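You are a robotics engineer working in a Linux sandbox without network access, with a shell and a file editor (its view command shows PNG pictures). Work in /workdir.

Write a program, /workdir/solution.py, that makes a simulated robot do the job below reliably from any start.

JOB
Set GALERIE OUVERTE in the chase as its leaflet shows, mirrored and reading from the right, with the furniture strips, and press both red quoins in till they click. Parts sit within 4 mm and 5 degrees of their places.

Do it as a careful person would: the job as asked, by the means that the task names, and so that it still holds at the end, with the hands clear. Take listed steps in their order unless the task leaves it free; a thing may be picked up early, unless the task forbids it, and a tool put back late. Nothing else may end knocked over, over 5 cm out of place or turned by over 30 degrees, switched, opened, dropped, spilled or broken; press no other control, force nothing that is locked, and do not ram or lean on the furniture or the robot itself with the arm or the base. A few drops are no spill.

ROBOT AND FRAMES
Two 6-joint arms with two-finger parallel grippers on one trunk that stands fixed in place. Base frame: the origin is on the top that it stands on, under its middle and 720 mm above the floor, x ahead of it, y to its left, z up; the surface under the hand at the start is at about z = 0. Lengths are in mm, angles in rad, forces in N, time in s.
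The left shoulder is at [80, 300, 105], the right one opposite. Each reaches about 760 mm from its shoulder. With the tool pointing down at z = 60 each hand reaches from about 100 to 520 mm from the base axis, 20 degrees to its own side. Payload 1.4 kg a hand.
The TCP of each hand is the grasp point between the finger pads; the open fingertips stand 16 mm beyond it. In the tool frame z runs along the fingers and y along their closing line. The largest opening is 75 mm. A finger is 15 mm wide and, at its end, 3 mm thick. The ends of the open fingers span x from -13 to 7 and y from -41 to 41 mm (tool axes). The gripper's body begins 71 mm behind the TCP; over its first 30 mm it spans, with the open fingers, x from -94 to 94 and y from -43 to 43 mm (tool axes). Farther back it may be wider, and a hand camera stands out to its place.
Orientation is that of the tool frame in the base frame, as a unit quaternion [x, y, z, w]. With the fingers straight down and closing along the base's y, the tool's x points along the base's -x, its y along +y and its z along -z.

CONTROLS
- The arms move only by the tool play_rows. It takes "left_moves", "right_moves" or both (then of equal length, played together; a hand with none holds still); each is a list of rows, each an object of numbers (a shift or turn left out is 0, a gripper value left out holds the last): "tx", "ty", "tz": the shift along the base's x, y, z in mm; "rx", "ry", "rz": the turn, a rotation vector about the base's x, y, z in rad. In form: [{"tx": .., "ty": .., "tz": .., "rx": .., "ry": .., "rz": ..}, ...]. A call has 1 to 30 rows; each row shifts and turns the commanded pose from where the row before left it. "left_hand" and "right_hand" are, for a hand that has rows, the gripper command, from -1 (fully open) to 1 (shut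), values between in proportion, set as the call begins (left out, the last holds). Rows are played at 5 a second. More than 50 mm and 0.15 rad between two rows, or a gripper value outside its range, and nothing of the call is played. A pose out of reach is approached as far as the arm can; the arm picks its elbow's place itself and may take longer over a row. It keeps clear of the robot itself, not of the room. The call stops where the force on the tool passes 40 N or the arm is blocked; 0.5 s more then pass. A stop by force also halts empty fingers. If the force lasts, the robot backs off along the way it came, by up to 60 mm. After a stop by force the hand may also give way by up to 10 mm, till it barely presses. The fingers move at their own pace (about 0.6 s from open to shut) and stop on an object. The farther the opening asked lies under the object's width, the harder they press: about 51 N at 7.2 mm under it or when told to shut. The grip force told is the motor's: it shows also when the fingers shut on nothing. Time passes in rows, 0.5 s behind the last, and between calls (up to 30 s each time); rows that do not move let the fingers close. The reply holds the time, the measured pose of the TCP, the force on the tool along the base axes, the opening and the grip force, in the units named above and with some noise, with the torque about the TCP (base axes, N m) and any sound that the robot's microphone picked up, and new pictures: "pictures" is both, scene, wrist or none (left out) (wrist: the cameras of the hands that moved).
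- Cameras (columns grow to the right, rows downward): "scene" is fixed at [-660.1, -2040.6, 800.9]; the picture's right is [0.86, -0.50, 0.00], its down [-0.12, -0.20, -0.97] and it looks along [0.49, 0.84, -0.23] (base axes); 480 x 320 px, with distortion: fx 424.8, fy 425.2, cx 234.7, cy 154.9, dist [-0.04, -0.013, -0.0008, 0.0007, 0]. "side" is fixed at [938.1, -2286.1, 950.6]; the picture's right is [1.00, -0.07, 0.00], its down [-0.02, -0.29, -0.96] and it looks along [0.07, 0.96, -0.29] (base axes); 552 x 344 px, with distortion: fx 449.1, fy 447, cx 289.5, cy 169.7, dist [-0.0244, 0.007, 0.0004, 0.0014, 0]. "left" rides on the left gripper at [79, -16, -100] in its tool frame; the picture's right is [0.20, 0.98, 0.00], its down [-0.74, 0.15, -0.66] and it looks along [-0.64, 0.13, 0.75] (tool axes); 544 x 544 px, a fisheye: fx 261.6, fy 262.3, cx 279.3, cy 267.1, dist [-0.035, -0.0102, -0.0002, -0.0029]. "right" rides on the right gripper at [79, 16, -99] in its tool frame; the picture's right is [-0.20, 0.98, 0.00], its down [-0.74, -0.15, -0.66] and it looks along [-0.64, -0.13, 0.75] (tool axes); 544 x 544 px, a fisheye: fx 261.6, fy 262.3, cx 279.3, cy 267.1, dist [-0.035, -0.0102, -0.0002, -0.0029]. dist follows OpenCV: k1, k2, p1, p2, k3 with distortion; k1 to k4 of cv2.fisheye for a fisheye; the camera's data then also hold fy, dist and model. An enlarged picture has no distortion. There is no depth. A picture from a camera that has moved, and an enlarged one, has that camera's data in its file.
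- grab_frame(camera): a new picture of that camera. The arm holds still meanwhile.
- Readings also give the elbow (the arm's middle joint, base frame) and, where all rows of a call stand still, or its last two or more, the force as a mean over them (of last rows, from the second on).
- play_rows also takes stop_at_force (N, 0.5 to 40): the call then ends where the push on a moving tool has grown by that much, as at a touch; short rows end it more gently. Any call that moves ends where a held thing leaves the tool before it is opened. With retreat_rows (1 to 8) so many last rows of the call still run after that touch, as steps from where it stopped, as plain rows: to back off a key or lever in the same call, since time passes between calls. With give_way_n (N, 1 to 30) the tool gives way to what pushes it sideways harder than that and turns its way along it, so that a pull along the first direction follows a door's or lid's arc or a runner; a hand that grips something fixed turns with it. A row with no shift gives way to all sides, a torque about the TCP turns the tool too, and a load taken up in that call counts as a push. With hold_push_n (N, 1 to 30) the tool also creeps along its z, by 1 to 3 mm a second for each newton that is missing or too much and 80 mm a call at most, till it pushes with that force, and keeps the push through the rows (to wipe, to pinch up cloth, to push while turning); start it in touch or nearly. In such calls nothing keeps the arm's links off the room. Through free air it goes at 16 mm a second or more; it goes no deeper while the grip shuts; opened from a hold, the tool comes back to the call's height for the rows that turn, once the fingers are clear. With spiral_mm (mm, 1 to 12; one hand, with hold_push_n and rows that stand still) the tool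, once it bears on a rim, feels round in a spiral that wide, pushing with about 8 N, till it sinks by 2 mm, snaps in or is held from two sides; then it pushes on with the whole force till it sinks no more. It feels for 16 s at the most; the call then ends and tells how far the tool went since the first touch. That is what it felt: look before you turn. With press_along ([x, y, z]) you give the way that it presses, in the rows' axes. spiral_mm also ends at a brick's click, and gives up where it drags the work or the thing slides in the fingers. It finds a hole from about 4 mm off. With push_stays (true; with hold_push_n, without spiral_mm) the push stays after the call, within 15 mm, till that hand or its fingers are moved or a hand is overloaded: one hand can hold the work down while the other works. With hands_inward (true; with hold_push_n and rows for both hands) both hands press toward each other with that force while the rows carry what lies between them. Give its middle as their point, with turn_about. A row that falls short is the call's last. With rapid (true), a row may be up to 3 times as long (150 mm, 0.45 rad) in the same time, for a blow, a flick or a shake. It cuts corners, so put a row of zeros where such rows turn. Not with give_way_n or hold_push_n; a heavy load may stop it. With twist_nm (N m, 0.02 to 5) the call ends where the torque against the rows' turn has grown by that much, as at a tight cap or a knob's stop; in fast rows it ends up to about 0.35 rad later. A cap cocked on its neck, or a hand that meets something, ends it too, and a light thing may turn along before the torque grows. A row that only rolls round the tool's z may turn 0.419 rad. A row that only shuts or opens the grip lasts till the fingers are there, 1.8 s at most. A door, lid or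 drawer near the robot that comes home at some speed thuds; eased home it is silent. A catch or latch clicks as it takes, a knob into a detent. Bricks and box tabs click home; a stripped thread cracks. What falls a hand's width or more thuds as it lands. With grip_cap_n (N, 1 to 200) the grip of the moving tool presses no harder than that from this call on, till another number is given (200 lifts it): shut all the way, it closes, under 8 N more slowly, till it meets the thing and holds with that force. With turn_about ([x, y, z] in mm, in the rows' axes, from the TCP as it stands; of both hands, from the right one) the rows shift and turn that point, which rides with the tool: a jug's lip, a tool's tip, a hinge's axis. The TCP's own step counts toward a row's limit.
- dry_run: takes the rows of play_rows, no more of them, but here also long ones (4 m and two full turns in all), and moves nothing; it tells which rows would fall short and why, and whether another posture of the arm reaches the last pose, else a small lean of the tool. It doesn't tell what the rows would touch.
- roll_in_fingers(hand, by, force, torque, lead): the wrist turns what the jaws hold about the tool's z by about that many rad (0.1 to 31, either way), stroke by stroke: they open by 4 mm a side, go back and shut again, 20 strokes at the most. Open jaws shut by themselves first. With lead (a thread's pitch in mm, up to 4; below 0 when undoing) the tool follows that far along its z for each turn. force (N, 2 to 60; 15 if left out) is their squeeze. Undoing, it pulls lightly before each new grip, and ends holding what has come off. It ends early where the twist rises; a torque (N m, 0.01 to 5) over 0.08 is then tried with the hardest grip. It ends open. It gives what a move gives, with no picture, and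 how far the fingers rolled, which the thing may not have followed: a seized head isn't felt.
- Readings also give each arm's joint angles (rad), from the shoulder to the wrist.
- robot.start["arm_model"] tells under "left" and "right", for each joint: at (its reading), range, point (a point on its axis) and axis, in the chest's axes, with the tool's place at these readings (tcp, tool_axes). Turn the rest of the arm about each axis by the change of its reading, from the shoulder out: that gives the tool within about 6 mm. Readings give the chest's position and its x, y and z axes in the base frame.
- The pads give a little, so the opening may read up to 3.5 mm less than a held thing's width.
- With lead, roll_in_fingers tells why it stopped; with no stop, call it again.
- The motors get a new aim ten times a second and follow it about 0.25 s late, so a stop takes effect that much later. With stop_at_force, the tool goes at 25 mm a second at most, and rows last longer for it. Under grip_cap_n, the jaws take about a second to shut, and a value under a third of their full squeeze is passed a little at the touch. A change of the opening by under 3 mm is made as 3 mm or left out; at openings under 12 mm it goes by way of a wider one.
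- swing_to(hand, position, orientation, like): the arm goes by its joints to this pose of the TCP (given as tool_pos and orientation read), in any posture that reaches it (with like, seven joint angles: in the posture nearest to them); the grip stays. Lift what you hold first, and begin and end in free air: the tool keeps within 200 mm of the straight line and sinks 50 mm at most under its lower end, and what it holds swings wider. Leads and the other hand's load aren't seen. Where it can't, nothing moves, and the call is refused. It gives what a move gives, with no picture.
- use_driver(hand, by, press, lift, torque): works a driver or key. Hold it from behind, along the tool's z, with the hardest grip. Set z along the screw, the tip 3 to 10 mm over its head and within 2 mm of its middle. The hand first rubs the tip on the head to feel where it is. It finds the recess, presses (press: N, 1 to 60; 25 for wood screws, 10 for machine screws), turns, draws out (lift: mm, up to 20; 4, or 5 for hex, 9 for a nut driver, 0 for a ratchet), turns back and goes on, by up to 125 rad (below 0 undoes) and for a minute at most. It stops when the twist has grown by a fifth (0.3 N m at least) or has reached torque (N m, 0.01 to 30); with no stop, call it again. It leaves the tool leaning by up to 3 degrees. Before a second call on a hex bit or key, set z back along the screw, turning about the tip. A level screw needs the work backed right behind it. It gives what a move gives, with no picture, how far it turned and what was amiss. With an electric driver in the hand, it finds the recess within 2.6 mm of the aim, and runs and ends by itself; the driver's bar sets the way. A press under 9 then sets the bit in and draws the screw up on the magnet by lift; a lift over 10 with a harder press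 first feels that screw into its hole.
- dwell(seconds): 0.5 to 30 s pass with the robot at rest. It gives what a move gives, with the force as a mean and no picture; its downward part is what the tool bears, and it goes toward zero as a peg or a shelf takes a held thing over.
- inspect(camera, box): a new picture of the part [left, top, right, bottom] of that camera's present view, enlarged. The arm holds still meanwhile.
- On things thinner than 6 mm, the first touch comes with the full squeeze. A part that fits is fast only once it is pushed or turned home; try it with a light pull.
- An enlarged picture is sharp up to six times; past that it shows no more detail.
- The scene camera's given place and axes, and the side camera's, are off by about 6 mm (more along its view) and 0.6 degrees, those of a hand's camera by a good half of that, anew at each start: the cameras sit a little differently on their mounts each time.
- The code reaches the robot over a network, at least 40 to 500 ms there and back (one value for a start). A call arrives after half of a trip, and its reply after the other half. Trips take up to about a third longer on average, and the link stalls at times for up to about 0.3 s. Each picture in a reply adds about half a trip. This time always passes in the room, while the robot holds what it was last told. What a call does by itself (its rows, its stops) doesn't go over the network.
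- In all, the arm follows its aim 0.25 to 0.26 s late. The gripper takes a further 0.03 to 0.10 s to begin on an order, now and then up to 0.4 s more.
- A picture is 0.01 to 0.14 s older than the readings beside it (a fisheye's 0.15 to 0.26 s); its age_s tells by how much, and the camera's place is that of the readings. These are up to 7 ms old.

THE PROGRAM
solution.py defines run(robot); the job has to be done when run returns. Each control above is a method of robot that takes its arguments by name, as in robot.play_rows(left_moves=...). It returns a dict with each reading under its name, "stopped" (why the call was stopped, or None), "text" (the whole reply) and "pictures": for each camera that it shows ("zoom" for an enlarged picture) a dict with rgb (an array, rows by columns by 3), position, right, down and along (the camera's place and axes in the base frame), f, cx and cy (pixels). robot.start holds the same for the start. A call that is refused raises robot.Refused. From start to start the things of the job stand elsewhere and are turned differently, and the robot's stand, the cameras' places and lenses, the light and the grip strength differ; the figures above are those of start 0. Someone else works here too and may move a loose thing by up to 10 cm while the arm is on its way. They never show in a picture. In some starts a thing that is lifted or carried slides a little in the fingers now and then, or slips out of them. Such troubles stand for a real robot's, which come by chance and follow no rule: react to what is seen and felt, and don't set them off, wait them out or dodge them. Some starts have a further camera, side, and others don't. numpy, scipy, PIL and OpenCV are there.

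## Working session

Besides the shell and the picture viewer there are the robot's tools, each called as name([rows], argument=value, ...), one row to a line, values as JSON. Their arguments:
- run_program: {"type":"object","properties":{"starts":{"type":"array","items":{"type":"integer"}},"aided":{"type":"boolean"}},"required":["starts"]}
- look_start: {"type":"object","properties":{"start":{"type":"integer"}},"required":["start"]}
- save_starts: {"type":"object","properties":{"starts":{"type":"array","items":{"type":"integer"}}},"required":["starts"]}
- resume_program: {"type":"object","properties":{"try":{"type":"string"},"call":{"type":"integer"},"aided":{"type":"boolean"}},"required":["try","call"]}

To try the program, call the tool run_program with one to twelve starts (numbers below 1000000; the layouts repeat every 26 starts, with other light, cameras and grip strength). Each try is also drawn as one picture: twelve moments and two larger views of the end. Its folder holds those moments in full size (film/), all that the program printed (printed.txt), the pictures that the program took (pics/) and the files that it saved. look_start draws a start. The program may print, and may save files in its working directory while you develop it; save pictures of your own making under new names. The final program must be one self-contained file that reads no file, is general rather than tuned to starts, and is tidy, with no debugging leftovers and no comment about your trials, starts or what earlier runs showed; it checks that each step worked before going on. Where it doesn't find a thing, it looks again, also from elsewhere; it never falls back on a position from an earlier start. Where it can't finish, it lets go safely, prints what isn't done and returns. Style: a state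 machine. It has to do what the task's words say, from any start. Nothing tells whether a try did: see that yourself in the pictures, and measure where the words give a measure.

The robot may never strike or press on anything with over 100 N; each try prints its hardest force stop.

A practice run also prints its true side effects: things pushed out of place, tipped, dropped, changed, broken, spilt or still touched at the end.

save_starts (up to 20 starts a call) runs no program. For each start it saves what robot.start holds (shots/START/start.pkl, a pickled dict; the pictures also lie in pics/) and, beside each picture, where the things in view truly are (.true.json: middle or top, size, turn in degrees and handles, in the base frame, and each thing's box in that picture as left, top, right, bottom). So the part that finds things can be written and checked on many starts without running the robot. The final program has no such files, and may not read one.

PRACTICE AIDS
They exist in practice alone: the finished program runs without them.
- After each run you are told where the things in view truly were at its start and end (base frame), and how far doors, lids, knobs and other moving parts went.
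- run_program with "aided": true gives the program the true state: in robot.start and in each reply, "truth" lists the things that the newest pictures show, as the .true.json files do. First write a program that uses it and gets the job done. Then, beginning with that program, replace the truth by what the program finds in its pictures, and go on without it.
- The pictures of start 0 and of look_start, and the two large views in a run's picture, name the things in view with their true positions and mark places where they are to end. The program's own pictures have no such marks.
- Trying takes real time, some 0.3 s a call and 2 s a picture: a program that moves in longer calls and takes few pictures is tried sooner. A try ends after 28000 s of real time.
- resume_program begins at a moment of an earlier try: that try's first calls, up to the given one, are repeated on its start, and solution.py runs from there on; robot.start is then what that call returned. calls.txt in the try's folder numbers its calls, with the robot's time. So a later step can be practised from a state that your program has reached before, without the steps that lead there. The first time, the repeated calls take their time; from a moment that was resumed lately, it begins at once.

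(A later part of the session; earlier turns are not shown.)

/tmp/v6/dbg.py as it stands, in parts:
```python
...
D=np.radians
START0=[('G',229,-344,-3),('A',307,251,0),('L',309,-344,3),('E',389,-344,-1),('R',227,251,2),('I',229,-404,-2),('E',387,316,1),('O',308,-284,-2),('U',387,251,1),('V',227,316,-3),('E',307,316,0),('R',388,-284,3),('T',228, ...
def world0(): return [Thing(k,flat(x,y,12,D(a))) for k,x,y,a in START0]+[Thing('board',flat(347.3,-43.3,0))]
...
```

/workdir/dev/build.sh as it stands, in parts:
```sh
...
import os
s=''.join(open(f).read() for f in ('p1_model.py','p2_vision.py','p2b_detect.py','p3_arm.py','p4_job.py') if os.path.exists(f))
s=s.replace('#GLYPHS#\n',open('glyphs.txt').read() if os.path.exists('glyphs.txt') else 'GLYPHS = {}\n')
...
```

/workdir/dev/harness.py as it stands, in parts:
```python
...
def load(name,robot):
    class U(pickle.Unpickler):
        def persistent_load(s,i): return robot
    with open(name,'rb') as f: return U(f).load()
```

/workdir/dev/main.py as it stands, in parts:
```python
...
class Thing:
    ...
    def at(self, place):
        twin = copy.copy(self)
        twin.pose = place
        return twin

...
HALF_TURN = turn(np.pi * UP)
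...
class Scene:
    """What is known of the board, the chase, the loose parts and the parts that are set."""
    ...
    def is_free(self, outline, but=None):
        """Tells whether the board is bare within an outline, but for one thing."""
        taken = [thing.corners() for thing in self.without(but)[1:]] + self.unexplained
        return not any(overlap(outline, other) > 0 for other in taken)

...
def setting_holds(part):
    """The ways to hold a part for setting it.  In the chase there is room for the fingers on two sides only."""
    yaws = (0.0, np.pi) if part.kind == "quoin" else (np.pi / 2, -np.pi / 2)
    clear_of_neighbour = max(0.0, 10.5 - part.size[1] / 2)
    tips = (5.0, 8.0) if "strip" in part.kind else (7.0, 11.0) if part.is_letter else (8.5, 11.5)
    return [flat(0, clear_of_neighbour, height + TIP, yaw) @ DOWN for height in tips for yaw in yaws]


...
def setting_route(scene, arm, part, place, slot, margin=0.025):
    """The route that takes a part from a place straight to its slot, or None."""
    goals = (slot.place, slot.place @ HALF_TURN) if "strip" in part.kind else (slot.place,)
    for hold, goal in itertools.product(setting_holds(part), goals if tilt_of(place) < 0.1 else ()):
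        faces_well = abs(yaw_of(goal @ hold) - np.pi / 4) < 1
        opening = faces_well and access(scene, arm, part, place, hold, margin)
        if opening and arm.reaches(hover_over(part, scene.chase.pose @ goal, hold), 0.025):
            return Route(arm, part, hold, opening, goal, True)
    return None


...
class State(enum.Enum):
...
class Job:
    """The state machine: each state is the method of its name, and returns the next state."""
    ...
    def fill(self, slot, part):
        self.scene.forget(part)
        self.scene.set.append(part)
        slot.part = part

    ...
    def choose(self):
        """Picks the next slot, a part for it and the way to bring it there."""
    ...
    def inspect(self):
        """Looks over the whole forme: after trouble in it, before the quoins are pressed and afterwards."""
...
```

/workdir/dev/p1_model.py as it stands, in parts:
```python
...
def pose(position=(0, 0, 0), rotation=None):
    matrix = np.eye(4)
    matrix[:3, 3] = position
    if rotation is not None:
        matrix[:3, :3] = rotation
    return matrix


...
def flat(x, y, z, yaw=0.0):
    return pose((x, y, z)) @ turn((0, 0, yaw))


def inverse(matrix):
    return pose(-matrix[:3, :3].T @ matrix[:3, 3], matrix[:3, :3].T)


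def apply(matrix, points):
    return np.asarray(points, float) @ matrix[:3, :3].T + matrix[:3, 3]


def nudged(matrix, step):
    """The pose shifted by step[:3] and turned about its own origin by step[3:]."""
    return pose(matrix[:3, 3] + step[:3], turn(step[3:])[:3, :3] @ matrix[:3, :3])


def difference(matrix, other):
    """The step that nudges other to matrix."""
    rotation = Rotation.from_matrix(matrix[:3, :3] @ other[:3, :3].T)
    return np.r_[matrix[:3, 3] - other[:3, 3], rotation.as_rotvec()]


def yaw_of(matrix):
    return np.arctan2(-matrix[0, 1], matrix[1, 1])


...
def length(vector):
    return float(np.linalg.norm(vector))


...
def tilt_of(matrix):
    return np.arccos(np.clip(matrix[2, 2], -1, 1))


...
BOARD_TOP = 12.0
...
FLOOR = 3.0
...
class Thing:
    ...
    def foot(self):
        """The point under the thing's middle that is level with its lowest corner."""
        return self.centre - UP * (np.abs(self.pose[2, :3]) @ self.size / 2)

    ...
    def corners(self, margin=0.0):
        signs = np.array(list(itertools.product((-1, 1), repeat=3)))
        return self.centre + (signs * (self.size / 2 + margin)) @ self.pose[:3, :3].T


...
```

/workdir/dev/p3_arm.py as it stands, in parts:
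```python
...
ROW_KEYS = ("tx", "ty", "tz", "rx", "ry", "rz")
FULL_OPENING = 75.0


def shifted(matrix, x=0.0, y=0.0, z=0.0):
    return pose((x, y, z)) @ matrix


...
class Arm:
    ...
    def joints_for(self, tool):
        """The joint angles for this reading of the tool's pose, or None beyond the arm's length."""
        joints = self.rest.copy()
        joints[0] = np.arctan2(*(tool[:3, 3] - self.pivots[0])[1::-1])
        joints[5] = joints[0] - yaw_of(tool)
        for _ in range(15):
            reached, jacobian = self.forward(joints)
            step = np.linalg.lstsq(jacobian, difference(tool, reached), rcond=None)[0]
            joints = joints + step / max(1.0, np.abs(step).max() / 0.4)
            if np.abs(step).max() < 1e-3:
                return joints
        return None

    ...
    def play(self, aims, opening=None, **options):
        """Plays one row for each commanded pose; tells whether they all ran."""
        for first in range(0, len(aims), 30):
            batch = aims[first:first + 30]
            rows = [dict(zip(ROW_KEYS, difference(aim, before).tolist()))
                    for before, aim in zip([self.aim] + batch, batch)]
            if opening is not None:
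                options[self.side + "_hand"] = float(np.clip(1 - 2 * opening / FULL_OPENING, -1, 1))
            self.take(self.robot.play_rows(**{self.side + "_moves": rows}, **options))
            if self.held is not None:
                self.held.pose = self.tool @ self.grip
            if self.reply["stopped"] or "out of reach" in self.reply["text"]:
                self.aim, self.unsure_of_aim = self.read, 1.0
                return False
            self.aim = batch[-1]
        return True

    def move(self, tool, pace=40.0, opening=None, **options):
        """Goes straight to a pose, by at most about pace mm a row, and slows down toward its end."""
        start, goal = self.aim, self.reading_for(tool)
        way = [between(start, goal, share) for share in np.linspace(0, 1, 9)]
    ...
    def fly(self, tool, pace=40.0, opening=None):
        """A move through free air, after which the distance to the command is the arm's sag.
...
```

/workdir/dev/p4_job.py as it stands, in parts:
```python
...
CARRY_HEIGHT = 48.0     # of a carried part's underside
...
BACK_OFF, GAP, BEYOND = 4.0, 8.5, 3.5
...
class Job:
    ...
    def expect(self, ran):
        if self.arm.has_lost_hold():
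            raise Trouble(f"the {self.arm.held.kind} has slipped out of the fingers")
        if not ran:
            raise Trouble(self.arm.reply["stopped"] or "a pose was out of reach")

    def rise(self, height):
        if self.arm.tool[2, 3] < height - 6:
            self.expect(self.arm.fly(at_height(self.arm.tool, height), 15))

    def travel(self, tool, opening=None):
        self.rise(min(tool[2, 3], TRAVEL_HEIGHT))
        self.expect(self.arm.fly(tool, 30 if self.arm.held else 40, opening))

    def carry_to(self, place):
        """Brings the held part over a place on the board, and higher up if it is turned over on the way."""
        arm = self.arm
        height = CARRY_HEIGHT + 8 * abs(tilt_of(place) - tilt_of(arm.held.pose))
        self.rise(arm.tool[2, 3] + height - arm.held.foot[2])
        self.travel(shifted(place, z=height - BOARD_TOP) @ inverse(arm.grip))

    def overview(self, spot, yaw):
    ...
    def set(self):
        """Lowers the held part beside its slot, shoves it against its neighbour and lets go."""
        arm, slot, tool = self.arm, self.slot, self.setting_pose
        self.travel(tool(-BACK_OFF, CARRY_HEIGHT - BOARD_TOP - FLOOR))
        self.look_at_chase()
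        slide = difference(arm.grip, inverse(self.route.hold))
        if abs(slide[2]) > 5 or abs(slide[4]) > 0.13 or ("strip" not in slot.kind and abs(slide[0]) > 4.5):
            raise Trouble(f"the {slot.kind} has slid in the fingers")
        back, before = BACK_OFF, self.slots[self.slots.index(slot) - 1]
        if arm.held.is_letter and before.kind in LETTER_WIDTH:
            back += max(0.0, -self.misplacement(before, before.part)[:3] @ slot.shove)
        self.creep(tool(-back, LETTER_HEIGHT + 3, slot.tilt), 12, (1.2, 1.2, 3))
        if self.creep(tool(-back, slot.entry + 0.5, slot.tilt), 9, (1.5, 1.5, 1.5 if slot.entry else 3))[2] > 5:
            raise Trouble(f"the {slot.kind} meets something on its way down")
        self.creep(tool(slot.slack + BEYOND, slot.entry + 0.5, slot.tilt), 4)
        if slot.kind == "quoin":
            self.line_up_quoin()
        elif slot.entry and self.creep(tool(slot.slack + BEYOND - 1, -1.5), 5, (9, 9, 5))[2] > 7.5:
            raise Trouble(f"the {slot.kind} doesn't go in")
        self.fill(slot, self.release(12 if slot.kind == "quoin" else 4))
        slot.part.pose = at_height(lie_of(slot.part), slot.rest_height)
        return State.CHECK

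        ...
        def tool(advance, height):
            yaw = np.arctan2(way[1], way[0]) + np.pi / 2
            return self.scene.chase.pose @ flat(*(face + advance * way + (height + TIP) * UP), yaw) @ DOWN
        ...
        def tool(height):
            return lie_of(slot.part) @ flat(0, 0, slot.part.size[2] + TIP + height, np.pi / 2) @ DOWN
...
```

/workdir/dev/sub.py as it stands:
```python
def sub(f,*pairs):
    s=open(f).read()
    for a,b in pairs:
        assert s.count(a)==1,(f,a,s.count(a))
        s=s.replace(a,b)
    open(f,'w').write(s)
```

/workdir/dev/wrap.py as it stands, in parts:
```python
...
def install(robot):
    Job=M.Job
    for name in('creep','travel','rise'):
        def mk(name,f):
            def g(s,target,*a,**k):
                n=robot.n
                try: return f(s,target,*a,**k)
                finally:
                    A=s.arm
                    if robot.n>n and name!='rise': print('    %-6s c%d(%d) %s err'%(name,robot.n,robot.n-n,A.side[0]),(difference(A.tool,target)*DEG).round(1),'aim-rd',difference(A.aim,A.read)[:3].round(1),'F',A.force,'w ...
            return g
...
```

```bash
cd /workdir/dev; python3 - <<'EOF'
from sub import sub
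sub('p3_arm.py',
('''        joints = self.rest.copy()
        joints[0] = np.arctan2(*(tool[:3, 3] - self.pivots[0])[1::-1])
        joints[5] = joints[0] - yaw_of(tool)
''','''        joints, heading = self.rest.copy(), np.arctan2(*(tool[:3, 3] - self.pivots[0])[1::-1])
        joints[[0, 5]] = self.axes[[0, 5], 2] * (heading, yaw_of(tool) - heading)
'''),
('''        else:
            return False
        self.aim = nudged(self.aim, self.unsure_of_aim * difference(self.read, self.aim))
''','''        else:
            return False
        sag = difference(self.read, self.aim)
        if length(sag[:3]) > MOST_SAG:
            return False
        self.aim = nudged(self.aim, self.unsure_of_aim * sag)
'''),
('''FULL_OPENING = 75.0
''','''FULL_OPENING = 75.0
MOST_SAG = 25.0     # a tool that ends farther from its command is held back by something
'''))
sub('p4_job.py',
('''or "a pose was out of reach")''','''or "the hand has not got to its goal")'''),
('''        self.expect(self.arm.fly(tool, 30 if self.arm.held else 40, opening))

    def carry_to(self, place):
        """Brings the held part over a place on the board, and higher up if it is turned over on the way."""
        arm = self.arm
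        height = CARRY_HEIGHT + 8 * abs(tilt_of(place) - tilt_of(arm.held.pose))
        self.rise(arm.tool[2, 3] + height - arm.held.foot[2])
        self.travel(shifted(place, z=height - BOARD_TOP) @ inverse(arm.grip))
''','''        self.expect(self.arm.fly(tool, 40, opening))

    def carry(self, tool, height=CARRY_HEIGHT):
        """Lifts the held part's underside to a height and brings the tool to a pose.

        It goes in an arch, as far as the arm reaches, since the part may slide and swing on the way.
        """
        arm = self.arm

        def raised(base):
            lift = 4 + 0.12 * arm.held.size.max()
            return next(filter(arm.reaches, (shifted(base, z=share * lift) for share in (1, 0.7, 0.4))), base)
        self.rise(raised(shifted(arm.tool, z=height - arm.held.foot[2]))[2, 3])
        for stop in (raised(tool), tool):
            self.expect(arm.fly(stop, 30))

    def carry_to(self, place):
        """Brings the held part over a place on the board, and higher up if it is turned over on the way."""
        height = CARRY_HEIGHT + 8 * abs(tilt_of(place) - tilt_of(self.arm.held.pose))
        self.carry(shifted(place, z=height - BOARD_TOP) @ inverse(self.arm.grip), height)
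'''),
('''        self.travel(tool(-BACK_OFF, CARRY_HEIGHT - BOARD_TOP - FLOOR))''','''        self.carry(tool(-BACK_OFF, CARRY_HEIGHT - BOARD_TOP - FLOOR))'''))
sub('wrap.py',("('creep','travel','rise')","('creep','travel','rise','carry')"))
EOF
./build.sh; cat t_plan.py; cat t_plan2.py; python3 - <<'EOF'
from harness import *
from dbg import *
job,state,_=load('/workdir/runs/032_start41004/ck106_RECOVER.pkl',None)
for s,arm in job.arms.items():
    for p in ((300,0),(300,100),(300,-100)):
      for yaw in (0,1,-1.57):
        j=arm.joints_for(M.flat(*p,60,yaw)@M.DOWN); print(s,p,yaw,j if j is None else j.round(2))
EOF
```

```text
from dbg import *
import time,json
class Rb: pass
rng=np.random.default_rng(0)
for s in map(int,sys.argv[1:]):
    r=Rb(); r.start=pickle.load(open('/workdir/shots/%d/start.pkl'%s,'rb')); job=Job(r)
    import glob
    tr={}
    for f in glob.glob('/workdir/shots/%d/pics/*.true.json'%s):
        j=json.load(open(f))
        for t in (j if isinstance(j,list) else j['things']):
            if 'chase' in t['name']: tr=t
    c=tr['centre']; F=flat(c[0],c[1],0,D(tr['yaw']+90))@inverse(flat(288,-114,0))
    W=world0()
    for t in W: t.pose=F@t.pose
    sc=job.scene=Scene(W[-1]); sc.chase=[t for t in W if t.kind=='chase'][0]; sc.loose=[t for t in W[:-1] if t is not sc.chase]
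    out=[]; t0=time.time()
    while True:
        st=job.choose()
        if st is not State.PICK: break
        R=job.route
        if R.into_chase: R.part.pose=sc.chase.pose@R.goal; sc.loose.remove(R.part); sc.set.append(R.part); job.slot.part=R.part; job.slot.checked=True; out.append(R.part.kind[:5])
        else:
            lean=np.degrees(np.arccos(-R.hold[2,2])); out.append('[%s%s%s %d,%d,%d]'%(R.arm.side[0],' lean' if lean>5 else '',' off' if abs(R.hold[1,3])>20 else '',*R.goal[:2,3],np.degrees(yaw_of(R.goal)))); R.part.pose=R.goal
    print(s,c,st.name,'%.1fs'%(time.time()-t0),' '.join(out))
from dbg import *
import time
class Rb: pass
rng=np.random.default_rng(int(sys.argv[1]))
r=Rb(); r.start=pickle.load(open('/workdir/shots/0/start.pkl','rb'))
for trial in range(int(sys.argv[2])):
    job=Job(r); W=world0()
    sc=job.scene=Scene(W[-1]); sc.chase=[t for t in W if t.kind=='chase'][0]; sc.loose=[t for t in W[:-1] if t is not sc.chase]
    k=rng.choice([i for i,s in enumerate(job.slots) if 'strip' not in s.kind])
    for s in job.slots[:k]:
        p=next(p for p in sc.loose if p.kind==s.kind); p.pose=sc.chase.pose@s.place; job.fill(s,p); s.checked=True
    slot=job.slots[k]; p=next(p for p in sc.loose if p.kind==slot.kind); sc.loose=[q for q in sc.loose if q is p or q.kind!=p.kind]
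    job.needed=lambda:Counter()
    up=[AHEAD,-AHEAD,RIGHTWARD,-RIGHTWARD,RIGHTWARD,-RIGHTWARD,-UP][rng.integers(7)]; lean=rng.random()<.25
    for _ in range(1000):
        xy=rng.uniform((220,-380),(440,300)); A=turn(rng.uniform(-3.2,3.2)*UP)@(turn(rng.normal(size=3)*.4) if lean else np.eye(4))@raising(up)
        q=p.stood(A,(*xy,height_under(sc.without(p),xy)+.01))
        if not any(t.holds(q.centre+(q.corners(-.5)-q.centre)*f).any() for t in sc.without(p) for f in(1,.7,.4)): break
    p.pose=q.pose; out=['%s %s tilt %.1f:'%(p.kind,q.foot.round(),tilt_of(q.pose))]; t0=time.time()
    for _ in range(8):
        st=job.choose()
        if st is not State.PICK: out.append(st.name); break
        R=job.route
        if R.into_chase: out.append('set'); break
        T0=lie_of(p)@R.hold; T1=R.goal@R.hold
        out.append('[%s lean %.2f>%.2f yaw %d>%d %d,%d q%d]'%(R.arm.side[0],np.arcsin(T0[2,0]),np.arcsin(T1[2,0]),np.degrees(yaw_of(T0)),np.degrees(yaw_of(T1)),*R.goal[:2,3],quarters_of(R.goal))); p.pose=come_to_rest(p.at(R.goal))
    print(' '.join(out),'%.1fs'%(time.time()-t0),flush=True)
right (300, 0) 0 [0.81 0.57 1.35 1.22 1.57 0.81]
right (300, 0) 1 [ 0.91  0.63  1.25  1.26  1.57 -0.09]
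right (300, 0) -1.57 [0.82 0.33 1.7  1.11 1.57 2.39]
right (300, 100) 0 [0.95 1.02 0.57 1.56 1.57 0.95]
right (300, 100) 1 None
right (300, 100) -1.57 [0.98 0.64 1.24 1.27 1.57 2.55]
right (300, -100) 0 [0.61 0.31 1.72 1.11 1.57 0.61]
right (300, -100) 1 [ 0.73  0.34  1.68  1.12  1.57 -0.27]
right (300, -100) -1.57 [0.58 0.09 1.99 1.06 1.57 2.15]
left (300, 0) 0 [0.81 0.57 1.35 1.22 1.57 0.81]
left (300, 0) 1 [0.78 0.41 1.59 1.14 1.57 1.78]
left (300, 0) -1.57 [ 0.96  0.6   1.31  1.24  1.57 -0.61]
left (300, 100) 0 [0.61 0.31 1.72 1.11 1.57 0.61]
left (300, 100) 1 [0.55 0.18 1.89 1.07 1.57 1.55]
left (300, 100) -1.57 [ 0.79  0.29  1.75  1.1   1.57 -0.78]
left (300, -100) 0 [0.95 1.02 0.57 1.56 1.57 0.95]
left (300, -100) 1 [0.94 0.73 1.08 1.33 1.57 1.94]
left (300, -100) -1.57 None
```

```bash
cd /workdir/dev; ls ../shots | tr '\n' ' '; echo; python3 t_plan.py $(ls ../shots | sort -n | head -26 | tr '\n' ' ') 2>&1 | cut -c1-420 | awk 'NR<=4 || !/INSPECT/'; grep -n "def world0" -A14 dbg.py
```

```text
0 1 10 11 12 13 14 15 16 17 18 19 2 20 21 22 23 24 25 26 27 3 4 5 6 7 8 9 
0 [288.0, -114.0, 20.0] INSPECT 4.4s [l 322,56,-89] short G [l 247,81,-45] A L E R I E long  O [l 247,81,-45] U [l 247,81,-45] V [l 247,81,-45] E [l 247,81,-45] R T [l 247,81,-45] E [l 322,56,-89] long  quoin quoin
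1 [296.0, -156.0, 20.0] INSPECT 2.3s [l 301,39,135] short G [l 301,39,-45] A L E R [r 259,-385,0] I E long  O [l 301,39,-45] U [l 251,38,-45] V [l 301,39,-45] E [l 251,38,-45] R T [l 301,39,-45] E [l 377,16,45] long  quoin quoin
2 [291.0, -131.0, 20.0] INSPECT 2.9s [l 265,63,135] short G [l 265,63,-45] A L E R I E long  O [l 265,63,-45] U [l 240,62,-45] V [l 265,63,-45] E [l 240,62,-45] R T [l 265,63,-45] E [l 366,43,45] long  quoin quoin
3 [278.0, -143.0, 20.0] INSPECT 2.4s [l 262,77,135] short G [l 287,52,-45] A L E R I E long  O [l 287,52,-45] U [l 237,52,-45] V [l 287,52,-45] E [l 237,52,-45] R T [l 287,52,-45] E [l 362,27,45] long  quoin quoin
34:def world0(): return [Thing(k,flat(x,y,12,D(a))) for k,x,y,a in START0]+[Thing('board',flat(347.3,-43.3,0))]
35-FIX=np.zeros(6); CAM=np.array([8,8,8,.06,.06,.06])
36-def loadlook(f):
37-    d=pickle.load(open(f,'rb')); v=View(d['pic'],d['pose'],d['mount'],d['opening'])
38-    W=[Thing(k,p) for k,p,_ in d['things']]; sp={t:s for t,(_,_,s) in zip(W,d['things']) if s is not None}; sp[v]=np.array([3,3,3,.02,.02,.02]); v.d=d
39-    return v,W,sp
40-DEG=np.array([1,1,1,57.3,57.3,57.3])
41-def loadscene(f):
42-    v,W,sp=loadlook(f); d=v.d
43-    if not W: return None
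44-    sc=Scene(W[0]); ch=[t for t in W if t.kind=='chase']
45-    if ch: sc.chase=ch[0]; i=W.index(sc.chase); sc.loose=W[1:i]; sc.set=W[i+1:]
46-    else: sc.loose=W[1:]
47-    return v,sc,([Thing(*d['held'])] if d['held'] else [])
```

```bash
cd /workdir/dev; cat > t_plan3.py <<'EOF'
from dbg import *
import time,glob,json,inspect
class Rb: pass
src=inspect.getsource(M.setting_route)
strict=src.replace('if "strip" in part.kind else','if part.kind == "short strip" else')
res={}
for mode in ('lenient','strict'):
    exec(strict if mode=='strict' else src,M.__dict__)
    rng=np.random.default_rng(1); out=[]
    for trial in range(int(sys.argv[1])):
        s=trial%26
        r=Rb(); r.start=pickle.load(open('/workdir/shots/%d/start.pkl'%s,'rb')); job=Job(r)
        for f in glob.glob('/workdir/shots/%d/pics/*.true.json'%s):
            j=json.load(open(f))
            for t in (j if isinstance(j,list) else j['things']):
                if 'chase' in t['name']: tr=t
        c=tr['centre']; F=flat(c[0],c[1],0,D(tr['yaw']+90))@inverse(flat(288,-114,0)); W=world0()
        for t in W: t.pose=F@t.pose
        sc=job.scene=Scene(W[-1]); sc.chase=[t for t in W if t.kind=='chase'][0]; sc.loose=[t for t in W[:-1] if t is not sc.chase]
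        k=[i for i,s in enumerate(job.slots) if s.kind=='long strip'][(trial//26)%2]
        for s in job.slots[:k]:
            p=min((p for p in sc.loose if p.kind==s.kind),key=lambda p:length(p.centre-sc.chase.centre)); p.pose=sc.chase.pose@s.place; job.fill(s,p); s.checked=True
        p=min((p for p in sc.loose if p.kind=='long strip'),key=lambda p:length(p.centre-sc.chase.centre))
        if trial>=52:
            for _ in range(500):
                q=p.at(nudged(p.pose,np.r_[rng.uniform(-70,70,2),0,0,0,rng.uniform(-.6,.6)]))
                if sc.is_free(q.corners(8),p) and np.all(np.abs(apply(inverse(sc.board.pose),q.corners())[:,:2])<sc.board.size[:2]/2): p.pose=q.pose; break
        n=0
        while n<5:
            st=job.choose()
            if st is not State.PICK: n=9; break
            R=job.route
            if R.into_chase: break
            R.part.pose=R.goal; n+=1
        out.append('%d%s'%(n,'h' if n<5 and abs(yaw_of(R.goal))>2 else ''))
    print(mode,' '.join(out),flush=True)
EOF
time python3 t_plan3.py 130
```

```text
lenient 0 0 0 0 0 0 0 0 0 0 0 0 0 0 0 0 0 0 0 0 0 0 0 0 0 0 1 1 1 1 1 1 1 1 1 1 1 1 1 1 1 1 1 1 1 1 1 1 1 1 1 1 0 0 0h 0 0 0h 0 0 0 0h 0 0 0 0 0 0 0 0 0 0 0 0 0 0 0 0 1 1 1 1 1 1 1 1 1 1h 1 0h 1 1 1 1 1 1 1 0h 1 1 1 1 1 1 0 0 0 0 0 0 0 0 0 0 0 0 0 0 0 0 0 0 0h 0 0 0 0 0 0 0
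strict 0 0 0 0 0 0 0 0 0 0 0 0 0 0 0 0 0 0 0 0 0 0 0 0 0 0 1 1 1 1 1 1 1 1 1 1 1 1 1 1 1 1 1 1 1 1 1 1 1 1 1 1 0 0 1 0 0 1 0 0 0 1 0 0 0 0 0 0 0 0 0 0 0 0 0 0 0 0 1 1 1 1 1 1 1 1 1 1 1 1 1 1 1 1 1 1 1 1 1 1 1 1 1 1 0 0 0 0 0 0 0 0 0 0 0 0 0 0 0 0 0 0 1 0 0 0 0 0 0 0
real	3m21.642s
user	2m56.156s
sys	0m7.098s
```

```bash
cd /workdir/dev; python3 - <<'EOF'
from sub import sub
sub('p4_job.py',('slot.place @ HALF_TURN) if "strip" in part.kind else (slot.place,)','slot.place @ HALF_TURN) if part.kind == "short strip" else (slot.place,)'))
EOF
./build.sh; cp main.py main_v9.py; awk 'length>120' main.py; cat ../solution.py
```

```text
import sys
sys.path.insert(0,'/workdir/dev')
import wrap
def run(robot): wrap.run(robot)
```

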